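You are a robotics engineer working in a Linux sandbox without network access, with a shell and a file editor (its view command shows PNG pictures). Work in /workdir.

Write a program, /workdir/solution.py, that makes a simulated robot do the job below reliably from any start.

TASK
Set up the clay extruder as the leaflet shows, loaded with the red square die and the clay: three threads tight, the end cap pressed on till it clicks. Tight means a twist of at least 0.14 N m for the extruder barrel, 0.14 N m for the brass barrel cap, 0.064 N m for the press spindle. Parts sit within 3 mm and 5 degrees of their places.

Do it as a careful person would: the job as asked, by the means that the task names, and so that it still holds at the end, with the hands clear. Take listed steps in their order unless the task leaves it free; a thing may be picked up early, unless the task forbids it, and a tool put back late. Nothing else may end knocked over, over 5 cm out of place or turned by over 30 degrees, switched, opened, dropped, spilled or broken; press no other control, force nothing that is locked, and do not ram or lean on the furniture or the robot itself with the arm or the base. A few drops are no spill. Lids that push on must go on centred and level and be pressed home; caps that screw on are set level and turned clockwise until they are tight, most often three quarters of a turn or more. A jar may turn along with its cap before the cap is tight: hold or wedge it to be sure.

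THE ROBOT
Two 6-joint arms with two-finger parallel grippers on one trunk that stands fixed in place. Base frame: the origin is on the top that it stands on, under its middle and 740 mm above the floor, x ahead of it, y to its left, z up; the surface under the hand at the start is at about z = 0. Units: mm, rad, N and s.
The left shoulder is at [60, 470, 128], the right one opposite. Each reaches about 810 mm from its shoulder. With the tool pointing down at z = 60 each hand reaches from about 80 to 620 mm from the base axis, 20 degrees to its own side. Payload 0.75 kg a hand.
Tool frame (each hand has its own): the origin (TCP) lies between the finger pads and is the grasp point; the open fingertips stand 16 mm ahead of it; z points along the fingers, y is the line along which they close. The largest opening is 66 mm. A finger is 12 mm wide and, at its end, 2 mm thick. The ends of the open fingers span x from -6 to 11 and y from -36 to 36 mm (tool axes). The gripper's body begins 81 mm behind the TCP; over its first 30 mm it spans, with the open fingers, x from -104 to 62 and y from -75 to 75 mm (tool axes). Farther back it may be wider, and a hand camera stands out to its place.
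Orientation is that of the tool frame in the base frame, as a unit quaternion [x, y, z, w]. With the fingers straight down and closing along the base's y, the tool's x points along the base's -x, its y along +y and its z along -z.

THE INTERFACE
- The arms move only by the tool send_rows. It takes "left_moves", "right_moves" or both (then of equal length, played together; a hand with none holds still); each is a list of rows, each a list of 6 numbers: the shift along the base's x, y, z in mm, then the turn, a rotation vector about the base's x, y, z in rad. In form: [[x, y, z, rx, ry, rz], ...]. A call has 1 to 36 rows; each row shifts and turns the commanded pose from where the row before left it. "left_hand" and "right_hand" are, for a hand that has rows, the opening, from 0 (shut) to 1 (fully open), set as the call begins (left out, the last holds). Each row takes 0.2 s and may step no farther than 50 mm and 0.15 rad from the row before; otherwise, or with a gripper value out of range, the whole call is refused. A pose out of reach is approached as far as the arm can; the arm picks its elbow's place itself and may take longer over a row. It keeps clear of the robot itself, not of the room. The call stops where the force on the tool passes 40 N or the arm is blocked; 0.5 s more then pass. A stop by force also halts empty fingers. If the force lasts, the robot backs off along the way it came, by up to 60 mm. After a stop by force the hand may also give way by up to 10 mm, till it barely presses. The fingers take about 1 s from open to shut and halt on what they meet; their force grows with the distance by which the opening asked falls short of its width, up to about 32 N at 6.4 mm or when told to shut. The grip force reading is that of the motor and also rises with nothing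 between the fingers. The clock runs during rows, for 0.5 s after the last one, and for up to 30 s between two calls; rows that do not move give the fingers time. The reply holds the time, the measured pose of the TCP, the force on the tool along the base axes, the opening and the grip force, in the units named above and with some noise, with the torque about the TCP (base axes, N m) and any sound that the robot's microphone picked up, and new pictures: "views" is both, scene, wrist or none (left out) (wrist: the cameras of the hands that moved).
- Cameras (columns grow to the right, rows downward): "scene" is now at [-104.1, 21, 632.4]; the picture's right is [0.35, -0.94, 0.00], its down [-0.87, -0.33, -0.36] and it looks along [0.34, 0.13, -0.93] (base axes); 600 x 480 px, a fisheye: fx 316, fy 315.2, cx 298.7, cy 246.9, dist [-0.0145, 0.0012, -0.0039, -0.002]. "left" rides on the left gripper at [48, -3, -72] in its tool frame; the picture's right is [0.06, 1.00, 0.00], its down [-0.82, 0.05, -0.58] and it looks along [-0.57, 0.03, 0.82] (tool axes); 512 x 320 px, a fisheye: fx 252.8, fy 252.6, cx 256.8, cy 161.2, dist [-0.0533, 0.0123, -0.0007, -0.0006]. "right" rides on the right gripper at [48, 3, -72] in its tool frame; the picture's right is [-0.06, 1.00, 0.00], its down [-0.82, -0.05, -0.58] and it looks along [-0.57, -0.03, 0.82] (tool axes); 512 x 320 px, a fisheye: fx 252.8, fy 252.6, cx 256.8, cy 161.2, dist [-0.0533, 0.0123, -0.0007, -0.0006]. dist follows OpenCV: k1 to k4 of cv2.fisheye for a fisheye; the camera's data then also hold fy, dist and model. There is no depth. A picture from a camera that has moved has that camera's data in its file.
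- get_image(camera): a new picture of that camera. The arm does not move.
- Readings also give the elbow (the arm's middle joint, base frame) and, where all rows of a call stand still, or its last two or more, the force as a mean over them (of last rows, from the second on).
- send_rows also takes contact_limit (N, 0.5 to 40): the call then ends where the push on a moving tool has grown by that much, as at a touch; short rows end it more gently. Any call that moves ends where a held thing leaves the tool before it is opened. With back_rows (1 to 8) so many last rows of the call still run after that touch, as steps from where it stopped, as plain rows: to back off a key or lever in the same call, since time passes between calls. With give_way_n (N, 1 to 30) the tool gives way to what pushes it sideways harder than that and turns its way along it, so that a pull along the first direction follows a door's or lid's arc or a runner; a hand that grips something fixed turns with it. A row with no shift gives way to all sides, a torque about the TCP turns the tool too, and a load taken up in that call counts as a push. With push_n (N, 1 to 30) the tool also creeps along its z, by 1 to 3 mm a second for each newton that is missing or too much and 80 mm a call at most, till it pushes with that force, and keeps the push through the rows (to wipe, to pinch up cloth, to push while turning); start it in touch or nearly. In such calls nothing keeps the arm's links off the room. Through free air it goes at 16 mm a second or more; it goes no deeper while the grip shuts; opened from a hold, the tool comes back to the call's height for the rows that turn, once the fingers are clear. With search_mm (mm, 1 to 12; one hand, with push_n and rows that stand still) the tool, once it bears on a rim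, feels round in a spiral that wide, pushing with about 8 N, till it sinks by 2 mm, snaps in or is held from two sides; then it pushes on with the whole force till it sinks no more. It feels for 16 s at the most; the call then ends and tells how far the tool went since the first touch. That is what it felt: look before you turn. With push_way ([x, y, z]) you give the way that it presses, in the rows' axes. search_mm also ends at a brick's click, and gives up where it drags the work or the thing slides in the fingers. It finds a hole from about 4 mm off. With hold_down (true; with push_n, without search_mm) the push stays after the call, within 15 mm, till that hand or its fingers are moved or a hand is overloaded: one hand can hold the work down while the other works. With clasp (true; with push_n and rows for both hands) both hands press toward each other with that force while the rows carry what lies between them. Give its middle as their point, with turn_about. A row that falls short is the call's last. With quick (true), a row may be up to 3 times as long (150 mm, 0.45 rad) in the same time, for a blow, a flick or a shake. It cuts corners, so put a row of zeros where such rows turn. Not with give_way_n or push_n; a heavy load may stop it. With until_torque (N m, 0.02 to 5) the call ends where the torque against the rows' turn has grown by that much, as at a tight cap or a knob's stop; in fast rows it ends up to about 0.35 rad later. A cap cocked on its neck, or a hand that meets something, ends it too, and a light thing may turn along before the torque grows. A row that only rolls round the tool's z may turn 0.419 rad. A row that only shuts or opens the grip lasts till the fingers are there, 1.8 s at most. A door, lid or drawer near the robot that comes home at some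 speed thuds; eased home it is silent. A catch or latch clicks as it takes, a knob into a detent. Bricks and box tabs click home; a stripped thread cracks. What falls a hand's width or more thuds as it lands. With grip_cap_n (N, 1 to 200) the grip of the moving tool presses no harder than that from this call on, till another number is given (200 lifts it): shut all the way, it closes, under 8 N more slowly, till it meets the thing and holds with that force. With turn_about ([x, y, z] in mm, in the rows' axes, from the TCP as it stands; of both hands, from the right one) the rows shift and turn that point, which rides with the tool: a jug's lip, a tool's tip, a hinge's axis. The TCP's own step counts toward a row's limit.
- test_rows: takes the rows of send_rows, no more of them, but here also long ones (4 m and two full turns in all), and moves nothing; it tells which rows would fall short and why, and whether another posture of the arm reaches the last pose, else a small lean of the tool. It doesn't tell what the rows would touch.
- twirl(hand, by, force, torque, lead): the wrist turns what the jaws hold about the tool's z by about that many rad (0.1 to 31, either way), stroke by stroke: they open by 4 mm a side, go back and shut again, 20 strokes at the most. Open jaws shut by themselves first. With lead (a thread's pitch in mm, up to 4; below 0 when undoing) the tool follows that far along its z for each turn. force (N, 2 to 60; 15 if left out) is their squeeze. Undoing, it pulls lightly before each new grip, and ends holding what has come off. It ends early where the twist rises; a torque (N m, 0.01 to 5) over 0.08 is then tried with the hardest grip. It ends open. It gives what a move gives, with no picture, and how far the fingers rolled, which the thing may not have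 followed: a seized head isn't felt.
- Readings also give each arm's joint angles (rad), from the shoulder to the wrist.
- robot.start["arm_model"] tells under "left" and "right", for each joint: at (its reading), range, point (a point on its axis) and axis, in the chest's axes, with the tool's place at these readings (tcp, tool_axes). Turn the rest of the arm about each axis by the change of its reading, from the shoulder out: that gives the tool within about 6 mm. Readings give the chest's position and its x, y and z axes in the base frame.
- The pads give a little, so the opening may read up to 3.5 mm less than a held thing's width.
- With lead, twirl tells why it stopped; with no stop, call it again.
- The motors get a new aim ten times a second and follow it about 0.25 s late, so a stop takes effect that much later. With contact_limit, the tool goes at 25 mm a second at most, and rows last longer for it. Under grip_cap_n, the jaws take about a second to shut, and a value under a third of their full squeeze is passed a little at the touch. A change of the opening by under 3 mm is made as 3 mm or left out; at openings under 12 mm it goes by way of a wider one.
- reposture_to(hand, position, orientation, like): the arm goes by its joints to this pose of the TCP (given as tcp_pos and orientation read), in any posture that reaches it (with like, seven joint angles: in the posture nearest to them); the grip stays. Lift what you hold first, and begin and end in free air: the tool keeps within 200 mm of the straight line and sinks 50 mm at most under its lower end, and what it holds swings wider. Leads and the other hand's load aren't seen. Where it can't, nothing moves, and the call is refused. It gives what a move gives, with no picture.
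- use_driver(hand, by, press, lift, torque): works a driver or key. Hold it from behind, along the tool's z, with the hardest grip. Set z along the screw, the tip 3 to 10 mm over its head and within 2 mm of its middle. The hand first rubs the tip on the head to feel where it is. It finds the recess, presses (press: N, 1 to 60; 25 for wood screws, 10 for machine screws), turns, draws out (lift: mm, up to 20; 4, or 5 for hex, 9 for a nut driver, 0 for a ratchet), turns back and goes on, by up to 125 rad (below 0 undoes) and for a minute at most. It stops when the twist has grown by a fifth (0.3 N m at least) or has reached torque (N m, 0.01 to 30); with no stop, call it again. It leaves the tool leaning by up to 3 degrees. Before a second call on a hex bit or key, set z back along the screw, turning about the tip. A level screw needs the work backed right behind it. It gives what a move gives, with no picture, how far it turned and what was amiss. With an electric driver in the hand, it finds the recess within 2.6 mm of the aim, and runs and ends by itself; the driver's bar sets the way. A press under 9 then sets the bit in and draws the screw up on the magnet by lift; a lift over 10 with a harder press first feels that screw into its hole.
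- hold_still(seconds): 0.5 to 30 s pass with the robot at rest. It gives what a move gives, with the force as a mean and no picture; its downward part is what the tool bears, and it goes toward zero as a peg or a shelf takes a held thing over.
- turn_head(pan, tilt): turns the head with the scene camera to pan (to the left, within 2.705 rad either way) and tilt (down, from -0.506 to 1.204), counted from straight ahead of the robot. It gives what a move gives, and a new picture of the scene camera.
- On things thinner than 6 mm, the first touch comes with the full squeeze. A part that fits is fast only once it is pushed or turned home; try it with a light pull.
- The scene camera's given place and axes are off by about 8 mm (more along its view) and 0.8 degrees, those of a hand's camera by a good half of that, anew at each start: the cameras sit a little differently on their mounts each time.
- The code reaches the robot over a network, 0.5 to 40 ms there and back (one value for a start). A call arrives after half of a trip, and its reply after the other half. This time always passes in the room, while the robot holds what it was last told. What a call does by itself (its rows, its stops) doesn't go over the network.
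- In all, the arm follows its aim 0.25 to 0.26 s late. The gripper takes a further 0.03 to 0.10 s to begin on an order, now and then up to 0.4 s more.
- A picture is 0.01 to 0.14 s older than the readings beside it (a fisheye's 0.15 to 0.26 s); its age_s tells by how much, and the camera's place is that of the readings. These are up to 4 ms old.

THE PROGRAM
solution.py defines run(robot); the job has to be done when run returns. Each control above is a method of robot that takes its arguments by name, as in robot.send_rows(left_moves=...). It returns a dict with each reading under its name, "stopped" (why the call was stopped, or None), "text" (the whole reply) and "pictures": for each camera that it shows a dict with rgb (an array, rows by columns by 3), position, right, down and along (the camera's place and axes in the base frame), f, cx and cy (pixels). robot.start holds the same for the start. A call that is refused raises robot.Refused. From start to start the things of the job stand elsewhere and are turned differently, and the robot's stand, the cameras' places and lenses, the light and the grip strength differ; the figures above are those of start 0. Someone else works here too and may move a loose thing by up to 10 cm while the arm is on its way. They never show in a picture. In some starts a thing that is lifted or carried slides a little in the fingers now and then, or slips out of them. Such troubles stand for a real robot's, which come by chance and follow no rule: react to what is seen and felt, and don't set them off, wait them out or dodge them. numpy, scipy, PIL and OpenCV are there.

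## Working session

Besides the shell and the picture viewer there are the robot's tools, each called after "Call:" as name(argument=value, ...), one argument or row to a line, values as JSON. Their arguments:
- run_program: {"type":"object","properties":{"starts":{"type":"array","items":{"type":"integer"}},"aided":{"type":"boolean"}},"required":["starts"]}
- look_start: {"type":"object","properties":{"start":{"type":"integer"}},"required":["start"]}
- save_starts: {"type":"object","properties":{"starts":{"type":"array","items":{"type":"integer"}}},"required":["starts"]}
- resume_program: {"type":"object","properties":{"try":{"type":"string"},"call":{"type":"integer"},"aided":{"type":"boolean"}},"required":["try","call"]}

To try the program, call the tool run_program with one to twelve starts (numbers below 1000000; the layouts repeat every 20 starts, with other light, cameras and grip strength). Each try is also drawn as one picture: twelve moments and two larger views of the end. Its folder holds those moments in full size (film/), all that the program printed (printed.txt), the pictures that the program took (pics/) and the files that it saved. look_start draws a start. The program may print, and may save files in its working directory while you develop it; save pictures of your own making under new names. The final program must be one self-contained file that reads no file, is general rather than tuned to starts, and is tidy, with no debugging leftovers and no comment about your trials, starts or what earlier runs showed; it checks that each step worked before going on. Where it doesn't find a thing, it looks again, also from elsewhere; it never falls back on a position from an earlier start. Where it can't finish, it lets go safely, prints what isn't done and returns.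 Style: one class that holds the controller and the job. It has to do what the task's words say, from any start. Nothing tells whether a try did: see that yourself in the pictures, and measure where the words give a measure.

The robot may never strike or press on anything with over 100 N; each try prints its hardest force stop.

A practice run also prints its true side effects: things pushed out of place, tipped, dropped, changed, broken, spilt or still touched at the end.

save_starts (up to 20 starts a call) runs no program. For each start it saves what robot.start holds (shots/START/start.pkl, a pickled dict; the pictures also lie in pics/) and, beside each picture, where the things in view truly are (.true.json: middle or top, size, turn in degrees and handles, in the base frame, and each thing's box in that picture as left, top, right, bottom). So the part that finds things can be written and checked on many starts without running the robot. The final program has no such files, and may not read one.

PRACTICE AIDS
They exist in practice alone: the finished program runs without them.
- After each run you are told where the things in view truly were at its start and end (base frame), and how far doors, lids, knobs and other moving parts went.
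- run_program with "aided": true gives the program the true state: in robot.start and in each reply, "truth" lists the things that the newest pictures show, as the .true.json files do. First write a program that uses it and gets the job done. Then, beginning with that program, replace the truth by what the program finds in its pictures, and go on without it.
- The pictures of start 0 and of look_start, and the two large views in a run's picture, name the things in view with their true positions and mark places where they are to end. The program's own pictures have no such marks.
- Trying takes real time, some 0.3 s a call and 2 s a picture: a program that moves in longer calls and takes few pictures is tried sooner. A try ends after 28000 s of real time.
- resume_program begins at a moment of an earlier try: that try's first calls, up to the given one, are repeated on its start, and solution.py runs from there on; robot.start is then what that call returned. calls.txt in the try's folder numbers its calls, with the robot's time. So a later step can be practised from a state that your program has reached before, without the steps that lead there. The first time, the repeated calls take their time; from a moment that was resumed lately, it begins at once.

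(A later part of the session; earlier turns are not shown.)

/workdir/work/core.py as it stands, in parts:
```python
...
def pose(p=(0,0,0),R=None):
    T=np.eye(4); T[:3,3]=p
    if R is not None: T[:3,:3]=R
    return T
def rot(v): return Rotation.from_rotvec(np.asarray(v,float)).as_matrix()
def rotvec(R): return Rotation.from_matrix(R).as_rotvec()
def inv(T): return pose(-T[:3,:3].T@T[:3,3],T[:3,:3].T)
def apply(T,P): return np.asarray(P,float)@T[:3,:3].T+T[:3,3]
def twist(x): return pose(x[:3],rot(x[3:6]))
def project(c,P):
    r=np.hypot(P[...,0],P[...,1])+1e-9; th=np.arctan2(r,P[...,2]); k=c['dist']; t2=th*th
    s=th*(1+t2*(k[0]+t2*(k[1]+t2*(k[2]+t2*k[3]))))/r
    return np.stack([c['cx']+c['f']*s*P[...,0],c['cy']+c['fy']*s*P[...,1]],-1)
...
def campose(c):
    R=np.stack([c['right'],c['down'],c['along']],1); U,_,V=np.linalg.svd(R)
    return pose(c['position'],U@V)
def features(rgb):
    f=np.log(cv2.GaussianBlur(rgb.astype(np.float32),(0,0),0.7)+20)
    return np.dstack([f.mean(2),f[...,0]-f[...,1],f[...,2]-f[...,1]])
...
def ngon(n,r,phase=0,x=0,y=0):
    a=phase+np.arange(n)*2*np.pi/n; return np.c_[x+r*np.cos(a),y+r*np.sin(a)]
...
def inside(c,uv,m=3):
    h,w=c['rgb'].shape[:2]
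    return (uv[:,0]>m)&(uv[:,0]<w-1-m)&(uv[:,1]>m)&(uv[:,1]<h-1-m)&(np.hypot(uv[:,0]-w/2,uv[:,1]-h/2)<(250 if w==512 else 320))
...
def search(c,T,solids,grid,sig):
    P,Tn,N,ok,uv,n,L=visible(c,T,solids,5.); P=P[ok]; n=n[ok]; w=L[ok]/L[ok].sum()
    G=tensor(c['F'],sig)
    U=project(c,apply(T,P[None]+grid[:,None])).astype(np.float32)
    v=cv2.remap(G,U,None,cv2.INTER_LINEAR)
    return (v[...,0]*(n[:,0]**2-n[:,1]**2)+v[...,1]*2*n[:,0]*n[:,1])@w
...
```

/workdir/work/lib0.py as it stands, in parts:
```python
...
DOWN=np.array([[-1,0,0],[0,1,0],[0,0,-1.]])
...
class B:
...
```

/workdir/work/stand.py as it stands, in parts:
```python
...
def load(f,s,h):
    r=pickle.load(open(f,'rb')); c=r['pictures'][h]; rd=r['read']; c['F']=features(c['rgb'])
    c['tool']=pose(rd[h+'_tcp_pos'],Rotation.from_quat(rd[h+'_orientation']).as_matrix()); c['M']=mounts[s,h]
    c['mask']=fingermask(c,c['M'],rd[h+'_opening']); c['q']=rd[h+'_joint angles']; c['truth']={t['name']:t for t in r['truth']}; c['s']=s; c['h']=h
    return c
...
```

View /workdir/work/a.png

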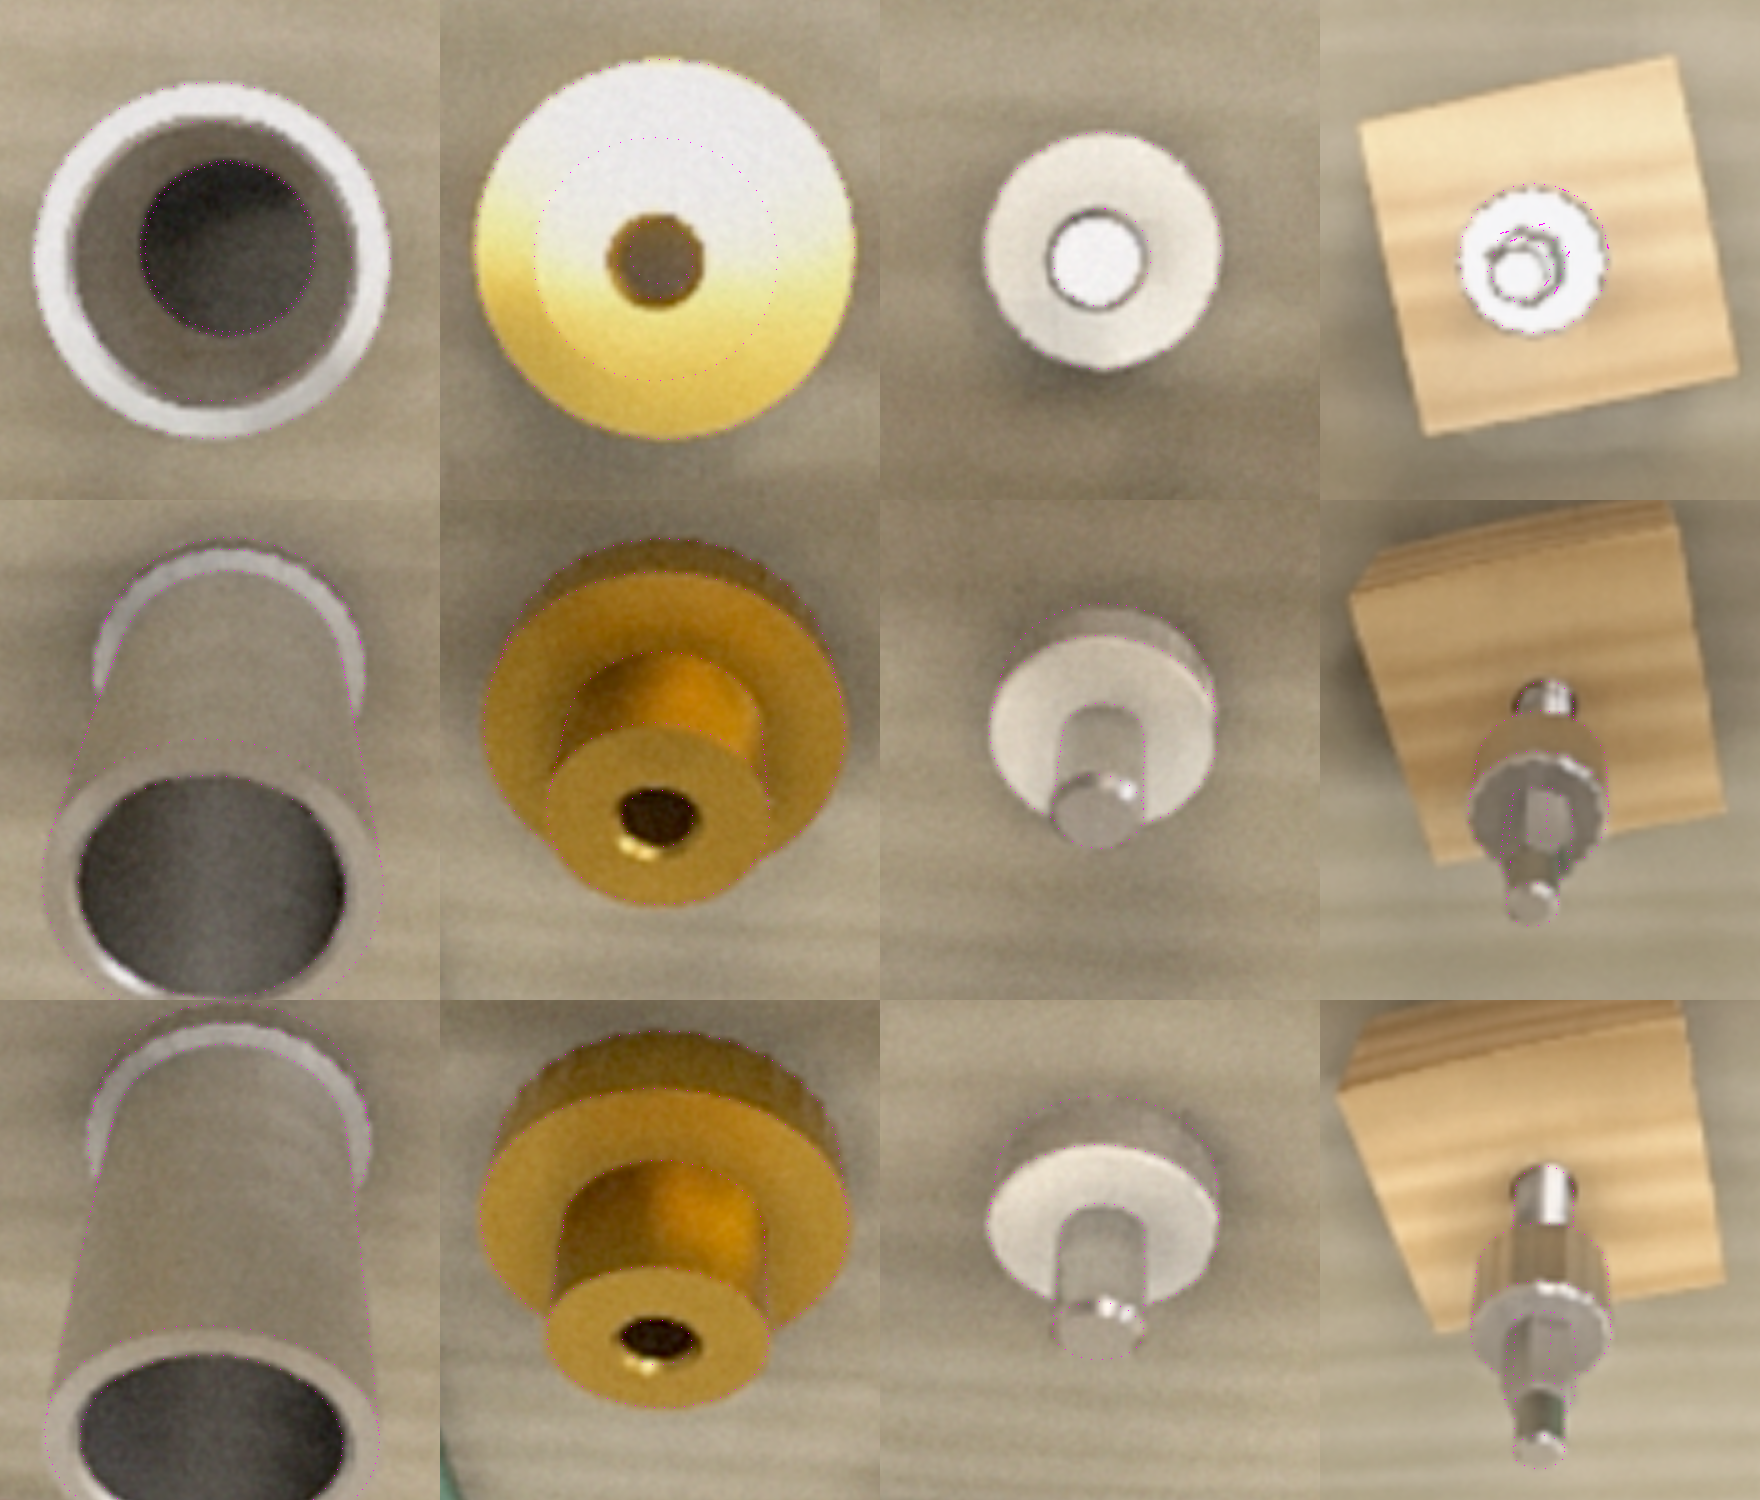

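```bash
cd /workdir; cat > work/kin.py <<'E'
import sys,pickle,os; sys.path.insert(0,'work')
from core import *
np.set_printoptions(precision=2,suppress=True,linewidth=200)
def fk(m,q,full=False):
    T=pose([0,0,128.1]); J=[]
    for p,a,d in zip(m['point'],m['axis'],np.array(q)-m['at']):
        p=np.array(p);a=np.array(a); a=a/(np.linalg.norm(a)+1e-12); J.append((apply(T,p),T[:3,:3]@a))
        R=rot(a*d); T=T@pose(p-R@p,R)
    U,_,Vt=np.linalg.svd(np.array(m['tool_axes']).T)
    T=T@pose(m['tcp'],U@Vt)
    return (T,J) if full else T
if __name__=='__main__':
    V,D,pos=pickle.load(open('work/V3.pkl','rb'))
    for c in V:
        if 'close' in c or c['s'] not in (0,6): continue
        m=pickle.load(open(f'shots/{c["s"]}/start.pkl','rb'))['arm_model'][c['h']]
        F=fk(m,c['q']); tr=inv(c['W'])@inv(c['M']); rd=c['tool']
        print(c['s'],c['h'][0],c['k'],'fk-rd',F[:3,3]-rd[:3,3],np.degrees(rotvec(F[:3,:3]@rd[:3,:3].T)),'true-rd',tr[:3,3]-rd[:3,3],np.degrees(rotvec(tr[:3,:3]@rd[:3,:3].T)))
E
python3 work/kin.py
```

```text
0 l 0 fk-rd [ 0.14 -0.04  0.07] [0.03 0.07 0.12] true-rd [-1.28 -2.71  1.75] [-0.93 -0.45 -2.79]
0 l 1 fk-rd [ 0.32 -0.08  0.71] [-0.18  0.08  0.11] true-rd [-1.12 -2.58  1.65] [-0.99 -0.35 -2.8 ]
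0 l 2 fk-rd [ 0.26  0.1  -0.51] [0.08 0.09 0.12] true-rd [-1.29 -2.68  1.67] [-0.91 -0.54 -2.78]
0 l 3 fk-rd [ 0.29 -0.08  0.27] [-0.01  0.02  0.03] true-rd [-1.29 -3.34  1.5 ] [-1.03 -0.31 -2.81]
0 l 4 fk-rd [ 0.37 -0.32  0.56] [-0.12 -0.06 -0.08] true-rd [-1.6  -3.61  1.54] [-1.14 -0.06 -2.86]
0 l 5 fk-rd [-0.18  0.04  0.59] [0.01 0.01 0.09] true-rd [-1.45 -2.41  1.87] [-0.66 -0.37 -2.77]
0 l 6 fk-rd [ 0.14 -0.   -0.23] [ 0.04 -0.02 -0.05] true-rd [-0.69 -2.73  1.74] [-0.92 -0.49 -2.88]
0 l 7 fk-rd [-0.14  0.01 -0.29] [-0.04 -0.04 -0.02] true-rd [-1.12 -3.29  1.48] [-1.18 -0.33 -2.83]
0 l 8 fk-rd [-0.57  0.02 -0.11] [0.09 0.03 0.01] true-rd [-2.17 -3.34  2.06] [-0.12  0.11 -2.9 ]
0 l 9 fk-rd [ 0.31 -0.08  0.52] [-0.1  -0.05  0.02] true-rd [-1.03 -2.13  1.  ] [-1.47 -0.44 -2.92]
0 l 10 fk-rd [-0.4  -0.24  0.65] [-0.08  0.04  0.03] true-rd [-0.07 -2.58  1.82] [-1.24 -0.16 -2.85]
0 l 11 fk-rd [ 0.21 -0.03  0.13] [-0.1  -0.06  0.09] true-rd [-1.27 -2.29  2.24] [-1.22 -0.06 -2.84]
0 r 0 fk-rd [ 0.1   0.12 -0.41] [-0.1  -0.01 -0.03] true-rd [-3.87 11.09  2.59] [ 1.63 -3.31  0.02]
0 r 1 fk-rd [-0.58 -0.05 -0.07] [0.03 0.04 0.03] true-rd [-4.43 11.35  2.76] [ 1.75 -3.21  0.15]
0 r 2 fk-rd [ 0.13  0.18 -0.31] [-0.    0.06  0.03] true-rd [-3.84 11.3   2.74] [ 1.72 -3.29  0.07]
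0 r 3 fk-rd [-0.37 -0.1  -0.52] [-0.14  0.06  0.07] true-rd [-4.55 11.5   2.42] [ 1.72 -3.45 -0.13]
0 r 4 fk-rd [ 0.19 -0.17 -0.14] [-0.12  0.06 -0.1 ] true-rd [-5.17 11.38  2.43] [ 1.78 -3.41 -0.13]
0 r 5 fk-rd [-0.38 -0.02  0.25] [-0.02  0.04 -0.03] true-rd [-3.99 10.28  2.41] [ 1.62 -3.12  0.04]
0 r 6 fk-rd [ 0.24 -0.07  0.64] [ 0.01 -0.01 -0.03] true-rd [-3.5  10.48  2.18] [ 1.21 -3.48  0.01]
0 r 7 fk-rd [-0.3  -0.04  0.11] [-0.05 -0.11  0.07] true-rd [-4.36 10.94  2.  ] [ 1.44 -3.65 -0.07]
0 r 8 fk-rd [-0.18  0.02  0.26] [0.06 0.02 0.01] true-rd [-7.78 15.12  6.65] [ 2.66 -2.32  1.33]
0 r 9 fk-rd [-0.29 -0.39 -0.08] [-0.05 -0.01 -0.04] true-rd [-2.72 10.26  1.61] [ 1.51 -3.6   0.17]
0 r 10 fk-rd [-0.4   0.13  0.12] [0.1  0.08 0.08] true-rd [-2.16  9.32  1.6 ] [ 1.3  -3.39 -0.15]
0 r 11 fk-rd [ 0.11 -0.21  0.31] [ 0.02 -0.01  0.05] true-rd [-4.12 11.61  3.02] [ 2.01 -3.01  0.46]
6 l 0 fk-rd [0.1  0.13 0.06] [0.07 0.02 0.04] true-rd [-2.41  0.73  0.99] [-0.26  1.74  1.7 ]
6 l 1 fk-rd [0.3  0.09 0.37] [-0.03  0.02  0.03] true-rd [-2.12  0.53  0.75] [-0.29  1.73  1.82]
6 l 2 fk-rd [ 0.2   0.24 -0.08] [0.06 0.08 0.04] true-rd [-2.28  0.57  0.81] [-0.32  1.73  1.74]
6 l 3 fk-rd [-0.13  0.02 -0.49] [ 0.09  0.06 -0.06] true-rd [-1.95  0.19  1.07] [-0.29  1.99  1.61]
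6 l 4 fk-rd [-0.1  -0.07 -0.09] [ 0.05 -0.02 -0.06] true-rd [-2.79  0.32  1.14] [-0.4   1.72  1.59]
6 l 5 fk-rd [-0.24  0.26 -0.6 ] [ 0.15  0.   -0.03] true-rd [-2.67  1.01  0.91] [-0.27  1.74  1.62]
6 l 6 fk-rd [-0.78 -0.03 -0.45] [ 0.06  0.02 -0.14] true-rd [-1.95  0.55  0.81] [-0.53  1.77  1.58]
6 l 7 fk-rd [ 0.31  0.55 -0.44] [0.05 0.06 0.03] true-rd [-1.98  0.09  1.24] [-0.58  1.81  1.58]
6 l 8 fk-rd [ 0.05 -0.28  0.06] [ 0.02  0.01 -0.05] true-rd [-2.24  1.85 -0.82] [-0.25  2.02  1.97]
6 l 9 fk-rd [-0.2  -0.18 -0.25] [ 0.03  0.03 -0.03] true-rd [-2.66 -0.11  1.45] [-0.57  1.77  1.76]
6 l 10 fk-rd [-0.25 -0.35 -0.49] [-0.06  0.06 -0.04] true-rd [-1.86 -0.32  1.84] [-0.79  1.88  1.47]
6 l 11 fk-rd [ 0.1   0.01 -0.28] [ 0.12 -0.    0.12] true-rd [-2.92  0.49  1.71] [-0.13  1.96  1.93]
6 r 0 fk-rd [ 0.4   0.15 -0.16] [-0.01 -0.05 -0.12] true-rd [ 2.56  3.35 -1.05] [-0.75 -2.89 -2.52]
6 r 1 fk-rd [-0.06 -0.2   0.26] [-0.02 -0.03  0.08] true-rd [ 2.53  3.02 -0.9 ] [-0.72 -2.85 -2.31]
6 r 2 fk-rd [0.49 0.13 0.15] [ 0.01 -0.01  0.  ] true-rd [ 2.75  3.21 -0.97] [-0.75 -2.87 -2.43]
6 r 3 fk-rd [-0.04 -0.18 -0.26] [-0.12  0.    0.07] true-rd [ 2.06  3.59 -1.24] [-0.66 -3.01 -2.46]
6 r 4 fk-rd [-0.4   0.21  0.06] [0.02 0.02 0.14] true-rd [ 1.69  3.66 -1.27] [-0.62 -2.89 -2.41]
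6 r 5 fk-rd [-0.1   0.52  1.09] [ 0.15 -0.01 -0.01] true-rd [ 2.9   2.64 -1.2 ] [-0.74 -2.81 -2.46]
6 r 6 fk-rd [-0.   -0.05 -0.34] [-0.04  0.13  0.07] true-rd [ 2.34  2.86 -1.11] [-0.94 -2.79 -2.41]
6 r 7 fk-rd [-0.01  0.04  0.27] [-0.05 -0.02  0.04] true-rd [ 2.1   3.34 -1.24] [-0.96 -2.74 -2.49]
6 r 8 fk-rd [-0.2   0.12  0.09] [-0.04 -0.01  0.01] true-rd [1.62 5.64 2.69] [ 0.98 -2.55 -1.73]
6 r 9 fk-rd [0.16 0.05 0.41] [ 0.04 -0.14 -0.01] true-rd [ 2.74  3.06 -1.24] [-0.87 -3.11 -2.36]
6 r 10 fk-rd [-0.01  0.13  0.17] [-0.09  0.01  0.03] true-rd [ 3.17  3.15 -1.43] [-0.96 -2.5  -2.75]
6 r 11 fk-rd [-0.11  0.13  0.64] [ 0.13  0.1  -0.01] true-rd [ 3.29  3.2  -0.5 ] [-0.42 -2.62 -2.21]
```

```bash
cd /workdir; cat > work/kin2.py <<'E'
import sys,pickle,os; sys.path.insert(0,'work')
from kin import *
def jac(m,q):
    T,J=fk(m,q,True); return T,np.array([np.r_[np.cross(a,T[:3,3]-p),a] for p,a in J]).T,J
def ik(m,T,q):
    q=np.array(q,float)
    for _ in range(4):
        F,J,_=jac(m,q); q+=np.linalg.lstsq(J,np.r_[T[:3,3]-F[:3,3],rotvec(T[:3,:3]@F[:3,:3].T)],rcond=None)[0]
    return q
def tau(m,q):
    T,J=fk(m,q,True); sh,el,wr=J[1][0],J[3][0],J[5][0]
    ms=[(1,.8,(sh+el)/2),(3,.7,(el+wr)/2),(5,.9,wr+80*T[:3,2])]
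    return np.array([sum(a@np.cross(r-p,[0,0,-9.81e-3*k]) for j0,k,r in ms if j0>=j or j==4 and j0==5) for j,(p,a) in enumerate(J)])
if __name__=='__main__':
    V,D,pos=pickle.load(open('work/V3.pkl','rb')); V=[c for c in V if 'close' not in c]
    keys=sorted({(c['s'],c['h']) for c in V}); Ms={k:pickle.load(open(f'shots/{k[0]}/start.pkl','rb'))['arm_model'][k[1]] for k in keys}
    for c in V:
        m=Ms[c['s'],c['h']]; c['qq']=ik(m,c['tool'],c['q']); c['tau']=tau(m,c['qq']); c['F0'],c['J'],_=jac(m,c['qq'])
    print(V[0]['tau'])
    JJ=[0,1,3,4,5,6]
    for mode in (0,1,2):
        def res(x,raw=False):
            out=[]; C=np.zeros(7); C[[1,3,4,5]]=x[:4]*(mode>0); G=twist(x[4:10]*(mode>0)); Y=x[10:].reshape(len(keys),-1)
            for c in V:
                y=Y[keys.index((c['s'],c['h']))]; dq=np.zeros(7); dq[JJ]=y[:6]; dq+=C*c['tau']
                T=fk(Ms[c['s'],c['h']],c['qq']+dq)@G@c['M']@twist(y[6:12]*(mode>1)); tr=inv(c['W']); S=np.r_[c['S'][:2],40]
                out.append(np.r_[apply(inv(T),S)-apply(inv(tr),S),np.degrees(rotvec(T[:3,:3]@tr[:3,:3].T))*2])
            if raw: return np.array(out)
            return np.r_[np.ravel(out),(Y/([.05]*6+[1]*3+[.004]*3)).ravel()*.3,x[:10]*1e-3]
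        from scipy.sparse import lil_matrix
        n=10+12*len(keys); sp=lil_matrix((6*len(V)+12*len(keys)+10,n)); sp[:,:10]=1
        for i,c in enumerate(V): k=keys.index((c['s'],c['h'])); sp[6*i:6*i+6,10+12*k:22+12*k]=1
        for k in range(12*len(keys)): sp[6*len(V)+k,10+k]=1
        from scipy.optimize._numdiff import approx_derivative
        x=np.zeros(n)
        for it in range(3):
            J=approx_derivative(res,x,method='2-point',abs_step=1e-5,sparsity=sp).toarray(); x-=np.linalg.lstsq(J,res(x),rcond=None)[0]
        print('mode',mode,'rms',np.sqrt((res(x,True)**2).mean(0)),'C deg/Nm',np.degrees(x[:4]),'G',x[4:7],np.degrees(x[7:10]))
        if mode==2:
          for k,y in zip(keys,x[10:].reshape(len(keys),-1)): print(k,np.degrees(y[:6]),y[6:9],np.degrees(y[9:]))
E
export OMP_NUM_THREADS=1 OPENBLAS_NUM_THREADS=1; time python3 work/kin2.py
```

```text
[ 0.    8.41  0.    3.66  0.   -0.    0.  ]
mode 0 rms [0.62 0.51 0.5  0.51 0.37 0.18] C deg/Nm [0. 0. 0. 0.] G [0. 0. 0.] [0. 0. 0.]
mode 1 rms [0.49 0.45 0.39 0.42 0.32 0.19] C deg/Nm [ 0.03 -0.4   0.88 -0.83] G [-0.43  0.21  0.86] [ 0.04 -0.22  0.3 ]
mode 2 rms [0.4  0.34 0.36 0.29 0.32 0.17] C deg/Nm [ 0.03 -0.12  0.83 -0.55] G [-0.48  0.19  0.89] [ 0.07 -0.2   0.3 ]
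(0, 'left') [ 0.22 -0.49  0.43  0.21 -0.59 -2.32] [ 0.27  0.06 -0.29] [-0.06 -0.07 -0.05]
(0, 'right') [ 1.9  -0.63  0.45 -2.28 -2.36  1.56] [-0.19 -0.68 -0.05] [0.06 0.07 0.07]
(4, 'left') [ 0.45  0.03 -0.16 -1.29  0.45 -2.  ] [-0.2   0.82 -0.54] [0.04 0.08 0.08]
(4, 'right') [ 1.74 -0.24  0.14 -3.69 -1.19 -2.69] [0.27 0.04 0.75] [ 0.2  -0.07 -0.08]
(6, 'left') [-0.49 -0.28  0.25  1.94  0.45  1.39] [ 0.11  0.23 -0.49] [0.06 0.04 0.01]
(6, 'right') [ 1.05  0.3  -0.31 -2.77  0.13  3.49] [0.61 0.36 0.47] [ 0.1  -0.11 -0.08]
(8, 'left') [ 0.28 -0.33  0.24  0.56 -0.56 -2.92] [-0.09 -0.14 -1.48] [-0.56 -0.02  0.01]
(8, 'right') [-0.07 -0.4   0.55  0.1   0.24  0.67] [-0.14  0.26  0.48] [-0.03 -0.12 -0.07]
(13, 'left') [-0.04 -0.37  0.25  0.72  0.    3.87] [ 0.25  0.61 -0.63] [ 0.05  0.   -0.04]
(13, 'right') [ 0.95  0.13 -0.51 -2.1   0.17 -2.25] [ 0.38 -0.51  1.  ] [ 0.06 -0.04 -0.06]
(19, 'left') [ 1.01  0.19 -0.35 -2.97  0.35 -2.04] [-0.25  1.14 -0.32] [0.1  0.07 0.08]
(19, 'right') [-0.4  -1.38  1.18  3.31 -1.97 -4.77] [-1.07 -2.17  1.1 ] [-0.06  0.16  0.13]
real	0m10.069s
user	0m9.906s
sys	0m0.156s
```

```bash
cd /workdir; cat work/lib0.py > solution.py; cat >> solution.py <<'E'
def run(robot):
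    b=B(robot); rng=np.random.default_rng(1); log=[]
    import builtins; pr=builtins.print
    for h,sg in (('right',-1),('left',1)):
      for base in ([300,sg*20,130],[200,sg*250,120]):
        tp,tR=np.array(base,float),DOWN
        for i in range(36):
            p0,R0=b.cmd[h]
            if i:
                a=rng.choice([1,3,8]); tp=p0+rng.normal(size=3)*a+.2*(base-p0); tR=Rot.from_rotvec(rng.normal(size=3)*a*.003+.2*Rot.from_matrix(DOWN@R0.T).as_rotvec()).as_matrix()@R0
            d=tp-p0; rv=Rot.from_matrix(tR@R0.T).as_rotvec(); n=int(max(1,np.ceil(np.linalg.norm(d)/(20 if i==0 else 6))))
            r=robot.send_rows(**{h+'_moves':[list(map(float,np.r_[d,rv]/n))]*n+[[0]*6]*(0 if i%2 else 3)}); b.cmd[h]=(tp,tR); b.last=r
            log.append((h,'move',tp,tR,{k:v for k,v in r.items() if k not in('pictures','truth')}))
            if i%6==5:
                r=robot.hold_still(seconds=2); log.append((h,'hold',tp,tR,{k:v for k,v in r.items() if k not in('pictures','truth')}))
    pickle.dump((robot.start['arm_model'],log),open('log.pkl','wb'))
E
```

```text
(no output)
```

Call:
run_program(
  starts=[6,8],
)

```text
start 6: the program ran to its end; ended at 235 s after 168 calls; force stops 0; side effects: none; picture: runs/006_start6/film.png
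truly, at the start (base frame, mm): catch tray middle [339.0, 213.0, 9.0], turned 167.0 degrees; square die middle [193.0, 384.0, 9.0], turned 63.0 degrees; terracotta clay roll middle [237.0, 296.0, 25.0], turned -158.0 degrees; piston middle [95.0, -214.0, 16.0], turned -163.0 degrees; hand wheel middle [199.0, -371.0, 7.0], turned 172.0 degrees; extruder barrel middle [400.0, 18.0, 44.0], turned -86.0 degrees; brass barrel cap middle [235.0, 105.0, 18.0], turned -162.0 degrees; press spindle middle [237.0, -160.0, 51.0], turned -93.0 degrees; end cap middle [230.0, -242.0, 8.0], turned -150.0 degrees; spindle block middle [237.0, -160.0, 16.0], turned -93.0 degrees; leaflet middle [554.0, 16.0, 133.0], turned -92.0 degrees; round die middle [150.0, 180.0, 9.0], turned -90.0 degrees; triangle die middle [150.0, 320.0, 9.0], turned -90.0 degrees
truly, at the end (base frame, mm): catch tray middle [339.0, 213.0, 9.0], turned 167.0 degrees; square die middle [193.0, 384.0, 9.0], turned 63.0 degrees; terracotta clay roll middle [237.0, 296.0, 25.0], turned -158.0 degrees; piston middle [95.0, -214.0, 16.0], turned -163.0 degrees; hand wheel middle [199.0, -371.0, 7.0], turned 172.0 degrees; extruder barrel middle [400.0, 18.0, 44.0], turned -86.0 degrees; brass barrel cap middle [235.0, 105.0, 18.0], turned -162.0 degrees; press spindle middle [237.0, -160.0, 51.0], turned -93.0 degrees; end cap middle [230.0, -242.0, 8.0], turned -150.0 degrees; round die middle [150.0, 180.0, 9.0], turned -90.0 degrees; spindle block middle [237.0, -160.0, 16.0], turned -93.0 degrees; triangle die middle [150.0, 320.0, 9.0], turned -90.0 degrees; leaflet middle [554.0, 16.0, 133.0], turned -92.0 degrees

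start 8: the program ran to its end; ended at 239 s after 168 calls; force stops 0; side effects: none; picture: runs/006_start8/film.png
truly, at the start (base frame, mm): catch tray middle [271.0, 225.0, 9.0], turned -16.0 degrees; square die middle [112.0, 350.0, 9.0], turned -125.0 degrees; terracotta clay roll middle [34.0, 114.0, 25.0], turned -25.0 degrees; piston middle [107.0, 203.0, 16.0], turned -167.0 degrees; hand wheel middle [117.0, -265.0, 7.0], turned 73.0 degrees; extruder barrel middle [308.0, 449.0, 44.0], turned -176.0 degrees; brass barrel cap middle [347.0, -136.0, 18.0], turned 127.0 degrees; press spindle middle [231.0, -104.0, 51.0], turned -90.0 degrees; end cap middle [51.0, -104.0, 8.0], turned -13.0 degrees; leaflet middle [526.0, 95.0, 133.0], turned -86.0 degrees; spindle block middle [231.0, -104.0, 16.0], turned -90.0 degrees; round die middle [150.0, 280.0, 9.0], turned -90.0 degrees; triangle die middle [150.0, 420.0, 9.0], turned -90.0 degrees
truly, at the end (base frame, mm): catch tray middle [271.0, 225.0, 9.0], turned -16.0 degrees; square die middle [112.0, 350.0, 9.0], turned -125.0 degrees; terracotta clay roll middle [34.0, 114.0, 25.0], turned -25.0 degrees; piston middle [107.0, 203.0, 16.0], turned -167.0 degrees; hand wheel middle [117.0, -265.0, 7.0], turned 73.0 degrees; extruder barrel middle [308.0, 449.0, 44.0], turned -176.0 degrees; brass barrel cap middle [347.0, -136.0, 18.0], turned 127.0 degrees; press spindle middle [231.0, -104.0, 51.0], turned -90.0 degrees; end cap middle [51.0, -104.0, 8.0], turned -13.0 degrees; round die middle [150.0, 280.0, 9.0], turned -90.0 degrees; spindle block middle [231.0, -104.0, 16.0], turned -90.0 degrees; triangle die middle [150.0, 420.0, 9.0], turned -90.0 degrees; leaflet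 middle [526.0, 95.0, 133.0], turned -86.0 degrees
```

```bash
cd /workdir; cat > work/fr.py <<'E'
import sys,pickle,os; sys.path.insert(0,'work')
from kin2 import *
JJ=[0,1,3,4,5,6]
for s in (6,8):
    A,log=pickle.load(open(f'runs/006_start{s}/log.pkl','rb')); rows=[];prev=None
    for i,(h,kind,p,R,r) in enumerate(log):
        m=A[h]; q=ik(m,pose(r[h+'_tcp_pos'],Rotation.from_quat(r[h+'_orientation']).as_matrix()),r[h+'_joint angles']); qc=ik(m,pose(p,R),q)
        e=(qc-q)[JJ]*1e3; dq=(q-prev)[JJ]*1e3 if prev is not None else e*0; prev=q
        T,J,_=jac(m,q); w=np.r_[np.array(r.get(h+'_mean force',r[h+'_ft_force']))*1e-3,r[h+'_wrist_torque']]
        rows.append(np.r_[e,dq,(J.T@w)[JJ],tau(m,q)[JJ]])
        if s==6 and i<26: print(kind,np.round(e,0),np.round(dq,0),np.round((J.T@w)[JJ],2))
    rows=np.array(rows)
    for b in range(4):
        x=rows[b*42+1:b*42+42]; print(s,log[b*42][0],x[0,19:21])
        print('  +',np.array([np.mean(x[x[:,6+j]>2.5,j]) for j in range(6)]),np.array([np.std(x[x[:,6+j]>2.5,j]) for j in range(6)]))
        print('  -',np.array([np.mean(x[x[:,6+j]<-2.5,j]) for j in range(6)]),np.array([np.std(x[x[:,6+j]<-2.5,j]) for j in range(6)]))
        print('  K',np.array([np.polyfit(x[:,j],x[:,12+j],1)[0]*1e3 for j in range(6)]))
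E
export OMP_NUM_THREADS=1 OPENBLAS_NUM_THREADS=1; python3 work/fr.py
```

```text
move [ -3.  13. -23.   8.   3.   2.] [-0.  0. -0.  0.  0.  0.] [-0.07  0.56  1.49  0.02  1.12 -0.02]
move [ -4.  10. -14.   8.  -5.  -2.] [-5.  9. -5.  8. -7.  2.] [ 0.03  0.57  1.56 -0.03  1.16 -0.04]
move [ -5.  11. -18.   9.   7.  -1.] [ -2.   7. -16.   1.   3.   2.] [0.21 0.55 1.52 0.07 1.03 0.01]
move [  3.  10. -19.   2.   9.   6.] [ 1.  1. -1. -2. -1.  3.] [ 0.03 -0.01  0.05  0.05  0.07 -0.01]
move [  2. -17.  -6.   0.   5.   3.] [ 18. -29.  48. -47. -50.  67.] [ 0.1  -0.38 -1.71  0.06 -1.25 -0.04]
move [ -0. -14.  -8.  10.   6.  -6.] [-0. -1.  3.  0. -1. -4.] [ 0.06 -0.34 -1.23  0.02 -0.96 -0.01]
hold [ -2. -14.  -6.  13.   4.  -7.] [ 1. -0. -1. -3.  2.  2.] [ 0.06  0.14 -0.9  -0.01 -0.89 -0.01]
move [ -7.   9. -14.   7.   6.  -8.] [ -1.   2. -35.  -1.  22. -16.] [ 0.03  0.47  1.3   0.1   0.94 -0.01]
move [ -2.   3. -12.   7.  13.  -3.] [-1. -0. 14.  5. -0. -9.] [-0.18 -0.02 -0.64 -0.08 -0.61  0.04]
move [-8. -3. -4. 15.  4. -7.] [-0. -0. -0.  6.  6. -1.] [ 0.04 -0.31 -0.77 -0.01 -0.59  0.01]
move [-3.  2. -1.  9. -3. -4.] [-2.  2.  0. 14. -4.  5.] [-0.05 -0.3  -0.51 -0.07 -0.24 -0.02]
move [ -2.  11. -22.   3.  11.  -3.] [ 15.  -1.   3. -24.  11.   5.] [-0.17  0.5   1.28 -0.    0.81 -0.  ]
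move [ -6.  13. -22.   8.   9. -11.] [ -5.  15. -10.  15.   0.  -4.] [-0.3   0.53  1.4  -0.17  0.89 -0.02]
hold [ -6.  12. -19.   8.   7. -11.] [-0.  1. -3.  0.  1. -0.] [0.03 0.44 1.41 0.02 0.96 0.  ]
move [ -7.  10. -18.  14.   7. -12.] [0. 0. 0. 0. 0. 0.] [-0.05  0.13  0.74  0.    0.55 -0.02]
move [ -1.  18. -34.   3.  19.  -5.] [  1.   4.  -8.  -1.  10. -11.] [0.34 0.56 1.73 0.23 1.19 0.01]
move [ -6.   3. -16.   5.  10.  -4.] [-20.  -1.   8.  20.  -7. -49.] [ 0.01 -0.33 -0.85 -0.06 -0.53  0.03]
move [ -1.  13. -23.   1.  10.   3.] [ -0.   2. -22.  -4.  37.  -0.] [ 0.02 -0.08  0.99  0.07  0.9   0.04]
move [-1. -1. -8.  4.  1. -1.] [  6.   1.  15.   4. -19.   6.] [-0.23 -0.29 -0.64 -0.16 -0.39 -0.04]
move [-5. -5. -1.  5. -4. -2.] [-0. -1.  8.  4. -9.  2.] [-0.53 -0.91 -1.46 -0.27 -0.79  0.01]
hold [-5. -4. -4.  5. -2. -2.] [-0. -1.  3. -0. -2. -0.] [ 0.08 -0.35 -0.95 -0.06 -0.6  -0.01]
move [ -8.  -4. -14.   9.   8.  -1.] [ 1. -1.  1. -2. -1.  5.] [-0.12  0.01 -0.52 -0.03 -0.43  0.01]
move [ -2.  -1. -17.   4.   7.   0.] [ 11.   0. -17. -20.  20.  12.] [-0.38  0.84  1.36 -0.13  0.7  -0.02]
move [ -5.  -1. -10.   6.   4.  -4.] [-16.  -0.  11.  -1. -23.  -7.] [ 0.04 -0.58 -1.21 -0.02 -0.73  0.01]
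move [-6. -9. -4.  0. -1. -1.] [-2.  1. -0. -8.  2.  3.] [-0.09 -0.31 -1.13  0.02 -0.81  0.02]
move [ -3.   0. -12.   9.   2.  -2.] [-0.  1.  3.  7.  9.  1.] [ 0.    0.53  1.04 -0.    0.61 -0.01]
6 right [7.78 3.66]
  + [-1.52 13.86 -9.12  7.32 10.2  -0.89] [1.5  3.4  4.63 3.28 5.8  2.65]
  - [ -5.   -17.74 -23.19   3.5    2.5   -5.34] [1.03 0.52 7.22 3.65 4.79 2.6 ]
  K [   7.85   20.79 -115.18   -4.21   57.95    0.12]
6 right [2.8  3.46]
  + [-3.18 23.98  7.1   5.85 -9.86 -6.03] [3.49 2.4  1.27 3.17 2.69 4.03]
  - [ -6.12  10.15  -8.27   3.17 -14.72 -10.24] [3.01 1.55 2.28 1.92 3.87 3.33]
  K [ -10.91   -0.41 -106.82   -7.12    7.56    1.39]
6 left [7.77 3.67]
  + [-0.62 14.39 -9.49  4.31 10.34 -0.51] [1.08 2.09 5.04 1.9  2.94 2.55]
  - [ -5.51 -16.37 -24.93  -0.65   3.74  -6.29] [1.27 2.54 3.95 1.69 4.79 2.85]
  K [  -5.08   13.91 -131.03   -2.95   99.25   -1.08]
6 left [3.   3.43]
  + [-1.24 24.27  0.45  2.06 -7.18 -3.96] [2.57 2.88 3.31 2.55 3.81 4.25]
  - [ -4.83  10.28 -11.18  -2.64 -14.03  -7.44] [2.51 4.65 4.08 2.   3.42 5.16]
  K [ -3.77  -5.52 -98.21  -7.47   0.59   0.42]
8 right [7.76 3.66]
  + [  2.13  13.3  -15.2    4.67  10.7    0.53] [0.92 6.43 4.24 1.89 4.15 2.33]
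  - [ -2.97 -13.65 -29.75  -0.9    5.6   -5.25] [0.54 1.84 6.54 1.67 3.05 2.07]
  K [ -11.54   17.59 -126.6    -2.78  112.61   -2.07]
8 right [2.8  3.45]
  + [ 1.75 26.23  1.99  3.05 -7.98 -0.41] [1.68 2.65 6.96 2.94 2.13 3.69]
  - [ -1.67   8.36 -10.54   0.02 -13.75  -3.94] [2.52 3.13 2.82 2.   5.34 5.85]
  K [ -10.19   -1.72 -111.1    -1.69    7.99    0.53]
8 left [7.73 3.67]
  + [ 1.58 16.97 -7.31  5.87  9.05 -0.77] [1.94 2.06 5.22 2.56 4.07 4.86]
  - [ -4.86 -16.   -22.65  -1.16   2.8   -6.24] [1.68 3.5  4.74 2.87 3.91 2.36]
  K [ -28.13   11.35 -133.75    2.43  111.19   -0.3 ]
8 left [3.   3.44]
  + [  1.27  27.37   3.97   1.5  -10.59  -3.4 ] [3.66 2.39 2.38 2.22 2.62 4.84]
  - [ -5.97  12.8   -9.43  -1.51 -17.85  -6.47] [3.4  1.32 2.21 2.17 3.38 5.35]
  K [  -4.3    -6.35 -103.95  -12.98  -22.06   -0.43]
```

Call:
save_starts(
  starts=[20,21,22,23,24,25,26,27,28,29,30,31,32,33,34,35,36,37,38,39],
)

```text
shots/20: start.pkl, pics/000_scene.true.json, pics/000_right.true.json, pics/000_left.true.json
shots/21: start.pkl, pics/000_scene.true.json, pics/000_right.true.json, pics/000_left.true.json
shots/22: start.pkl, pics/000_scene.true.json, pics/000_right.true.json, pics/000_left.true.json
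shots/23: start.pkl, pics/000_scene.true.json, pics/000_right.true.json, pics/000_left.true.json
shots/24: start.pkl, pics/000_scene.true.json, pics/000_right.true.json, pics/000_left.true.json
shots/25: start.pkl, pics/000_scene.true.json, pics/000_right.true.json, pics/000_left.true.json
shots/26: start.pkl, pics/000_scene.true.json, pics/000_right.true.json, pics/000_left.true.json
shots/27: start.pkl, pics/000_scene.true.json, pics/000_right.true.json, pics/000_left.true.json
shots/28: start.pkl, pics/000_scene.true.json, pics/000_right.true.json, pics/000_left.true.json
shots/29: start.pkl, pics/000_scene.true.json, pics/000_right.true.json, pics/000_left.true.json
shots/30: start.pkl, pics/000_scene.true.json, pics/000_right.true.json, pics/000_left.true.json
shots/31: start.pkl, pics/000_scene.true.json, pics/000_right.true.json, pics/000_left.true.json
shots/32: start.pkl, pics/000_scene.true.json, pics/000_right.true.json, pics/000_left.true.json
shots/33: start.pkl, pics/000_scene.true.json, pics/000_right.true.json, pics/000_left.true.json
shots/34: start.pkl, pics/000_scene.true.json, pics/000_right.true.json, pics/000_left.true.json
shots/35: start.pkl, pics/000_scene.true.json, pics/000_right.true.json, pics/000_left.true.json
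shots/36: start.pkl, pics/000_scene.true.json, pics/000_right.true.json, pics/000_left.true.json
shots/37: start.pkl, pics/000_scene.true.json, pics/000_right.true.json, pics/000_left.true.json
shots/38: start.pkl, pics/000_scene.true.json, pics/000_right.true.json, pics/000_left.true.json
shots/39: start.pkl, pics/000_scene.true.json, pics/000_right.true.json, pics/000_left.true.json
```

Call:
save_starts(
  starts=[40,41,42,43,44,45,46,47,48,49,50,51,52,53,54,55,56,57,58,59],
)

```text
shots/40: start.pkl, pics/000_scene.true.json, pics/000_right.true.json, pics/000_left.true.json
shots/41: start.pkl, pics/000_scene.true.json, pics/000_right.true.json, pics/000_left.true.json
shots/42: start.pkl, pics/000_scene.true.json, pics/000_right.true.json, pics/000_left.true.json
shots/43: start.pkl, pics/000_scene.true.json, pics/000_right.true.json, pics/000_left.true.json
shots/44: start.pkl, pics/000_scene.true.json, pics/000_right.true.json, pics/000_left.true.json
shots/45: start.pkl, pics/000_scene.true.json, pics/000_right.true.json, pics/000_left.true.json
shots/46: start.pkl, pics/000_scene.true.json, pics/000_right.true.json, pics/000_left.true.json
shots/47: start.pkl, pics/000_scene.true.json, pics/000_right.true.json, pics/000_left.true.json
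shots/48: start.pkl, pics/000_scene.true.json, pics/000_right.true.json, pics/000_left.true.json
shots/49: start.pkl, pics/000_scene.true.json, pics/000_right.true.json, pics/000_left.true.json
shots/50: start.pkl, pics/000_scene.true.json, pics/000_right.true.json, pics/000_left.true.json
shots/51: start.pkl, pics/000_scene.true.json, pics/000_right.true.json, pics/000_left.true.json
shots/52: start.pkl, pics/000_scene.true.json, pics/000_right.true.json, pics/000_left.true.json
shots/53: start.pkl, pics/000_scene.true.json, pics/000_right.true.json, pics/000_left.true.json
shots/54: start.pkl, pics/000_scene.true.json, pics/000_right.true.json, pics/000_left.true.json
shots/55: start.pkl, pics/000_scene.true.json, pics/000_right.true.json, pics/000_left.true.json
shots/56: start.pkl, pics/000_scene.true.json, pics/000_right.true.json, pics/000_left.true.json
shots/57: start.pkl, pics/000_scene.true.json, pics/000_right.true.json, pics/000_left.true.json
shots/58: start.pkl, pics/000_scene.true.json, pics/000_right.true.json, pics/000_left.true.json
shots/59: start.pkl, pics/000_scene.true.json, pics/000_right.true.json, pics/000_left.true.json
```

```bash
cd /workdir
cat > work/col.py <<'E'
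import sys,pickle,os,json; sys.path.insert(0,'work')
from core import *
np.set_printoptions(precision=2,suppress=True,linewidth=200)
def ring(r,z,n=16): return np.c_[ngon(n,r),np.full(n,z)]
PT={'square die':ring(13,18),'round die':ring(14,18),'triangle die':ring(13,18),'terracotta clay roll':np.r_[ring(10,50),ring(10,25)],'end cap':ring(4,13),'piston':ring(12,12),'brass barrel cap':np.r_[ring(22,15),ring(10,36)],'hand wheel':ring(17,14),'spindle block':ring(24,32),'catch tray':ring(14,3),'extruder barrel':ring(9,88),'stand':ring(32,60)}
out={k:[] for k in PT}; tiles=[]
for s in range(60):
    d=pickle.load(open(f'shots/{s}/start.pkl','rb'))
    for cn in ('scene','left','right'):
        c=d['pictures'][cn]; F=features(c['rgb']); C=inv(campose(c))
        T={t['name']:t for t in json.load(open(f'shots/{s%20}/pics/000_scene.true.json'))['things']}
        T['stand']={'centre':np.array(T['round die']['centre'])+[100,-200,0]}
        if cn!='scene': continue
        g=np.stack(np.meshgrid(np.arange(0,500,10.),np.arange(-350,350,10.),[0]),-1).reshape(-1,3); uv=project(c,apply(C,g)); uv=uv[inside(c,uv)].round().astype(int)
        tab=np.median(F[uv[:,1],uv[:,0]],0)
        # align by stand
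        from ba import M
        sol=M['stand'][0](np.array(M['stand'][2],float)); c['F']=F; S=pose([*T['stand']['centre'][:2],0])
        gg=np.stack(np.meshgrid(np.arange(-40,41,2.),np.arange(-40,41,2.),[0]),-1).reshape(-1,3); sh=gg[search(c,C@S,sol,gg,1.).argmax()]
        for k,P in PT.items():
            if k in T:
                uv=project(c,apply(C,P+[*T[k]['centre'][:2],0]+sh))
                if inside(c,uv).all(): uv=uv.round().astype(int); out[k].append(np.median(F[uv[:,1],uv[:,0]],0)-tab)
        out.setdefault('table',[]).append(tab); out.setdefault('shift',[]).append(sh)
for k,v in out.items(): print(f'{k:22s}',*np.percentile(v,[3,20,50,80,97],axis=0).T)
E
export OMP_NUM_THREADS=1 OPENBLAS_NUM_THREADS=1; python3 work/col.py
```

```text
square die             [-0.37 -0.25 -0.15 -0.08  0.05] [0.41 0.54 0.63 0.68 0.74] [0.01 0.02 0.04 0.07 0.1 ]
round die              [-0.28 -0.16 -0.11 -0.06 -0.02] [-0.34 -0.31 -0.28 -0.24 -0.18] [0.34 0.43 0.47 0.5  0.52]
triangle die           [-0.25 -0.06  0.05  0.13  0.21] [0.02 0.09 0.1  0.12 0.13] [-0.74 -0.66 -0.6  -0.5  -0.37]
terracotta clay roll   [-0.28 -0.16 -0.08 -0.03  0.05] [0.32 0.35 0.37 0.37 0.38] [-0.11 -0.1  -0.09 -0.08 -0.04]
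end cap                [-0.34 -0.18 -0.09  0.01  0.08] [0.34 0.46 0.53 0.59 0.61] [-0.23 -0.21 -0.17 -0.1  -0.07]
piston                 [0.06 0.24 0.43 0.49 0.53] [-0.1  -0.06 -0.05 -0.05 -0.04] [0.08 0.1  0.11 0.12 0.17]
brass barrel cap       [-0.59 -0.46 -0.35 -0.1   0.15] [0.1  0.14 0.17 0.19 0.21] [-0.69 -0.67 -0.65 -0.62 -0.48]
hand wheel             [-0.91 -0.82 -0.72 -0.63 -0.41] [-0.07 -0.06 -0.05 -0.05 -0.04] [0.11 0.13 0.15 0.16 0.17]
spindle block          [-0.11  0.07  0.21  0.23  0.25] [0.03 0.1  0.11 0.12 0.14] [-0.19 -0.18 -0.17 -0.15 -0.13]
catch tray             [0.2  0.31 0.43 0.52 0.59] [-0.1  -0.06 -0.05 -0.04 -0.03] [0.08 0.1  0.11 0.12 0.15]
extruder barrel        [-1.   -0.84 -0.76 -0.6  -0.39] [-0.07 -0.06 -0.04 -0.02 -0.01] [0.03 0.08 0.11 0.12 0.14]
stand                  [-0.58 -0.45 -0.36 -0.33 -0.31] [-0.49 -0.47 -0.44 -0.42 -0.39] [-0.03 -0.02 -0.02 -0.01 -0.01]
table                  [4.73 4.81 4.91 5.01 5.16] [0.09 0.11 0.13 0.15 0.18] [-0.27 -0.25 -0.24 -0.22 -0.2 ]
shift                  [-8.  0.  6. 12. 22.] [-12.46  -4.     0.    10.4   14.  ] [0. 0. 0. 0. 0.]
```

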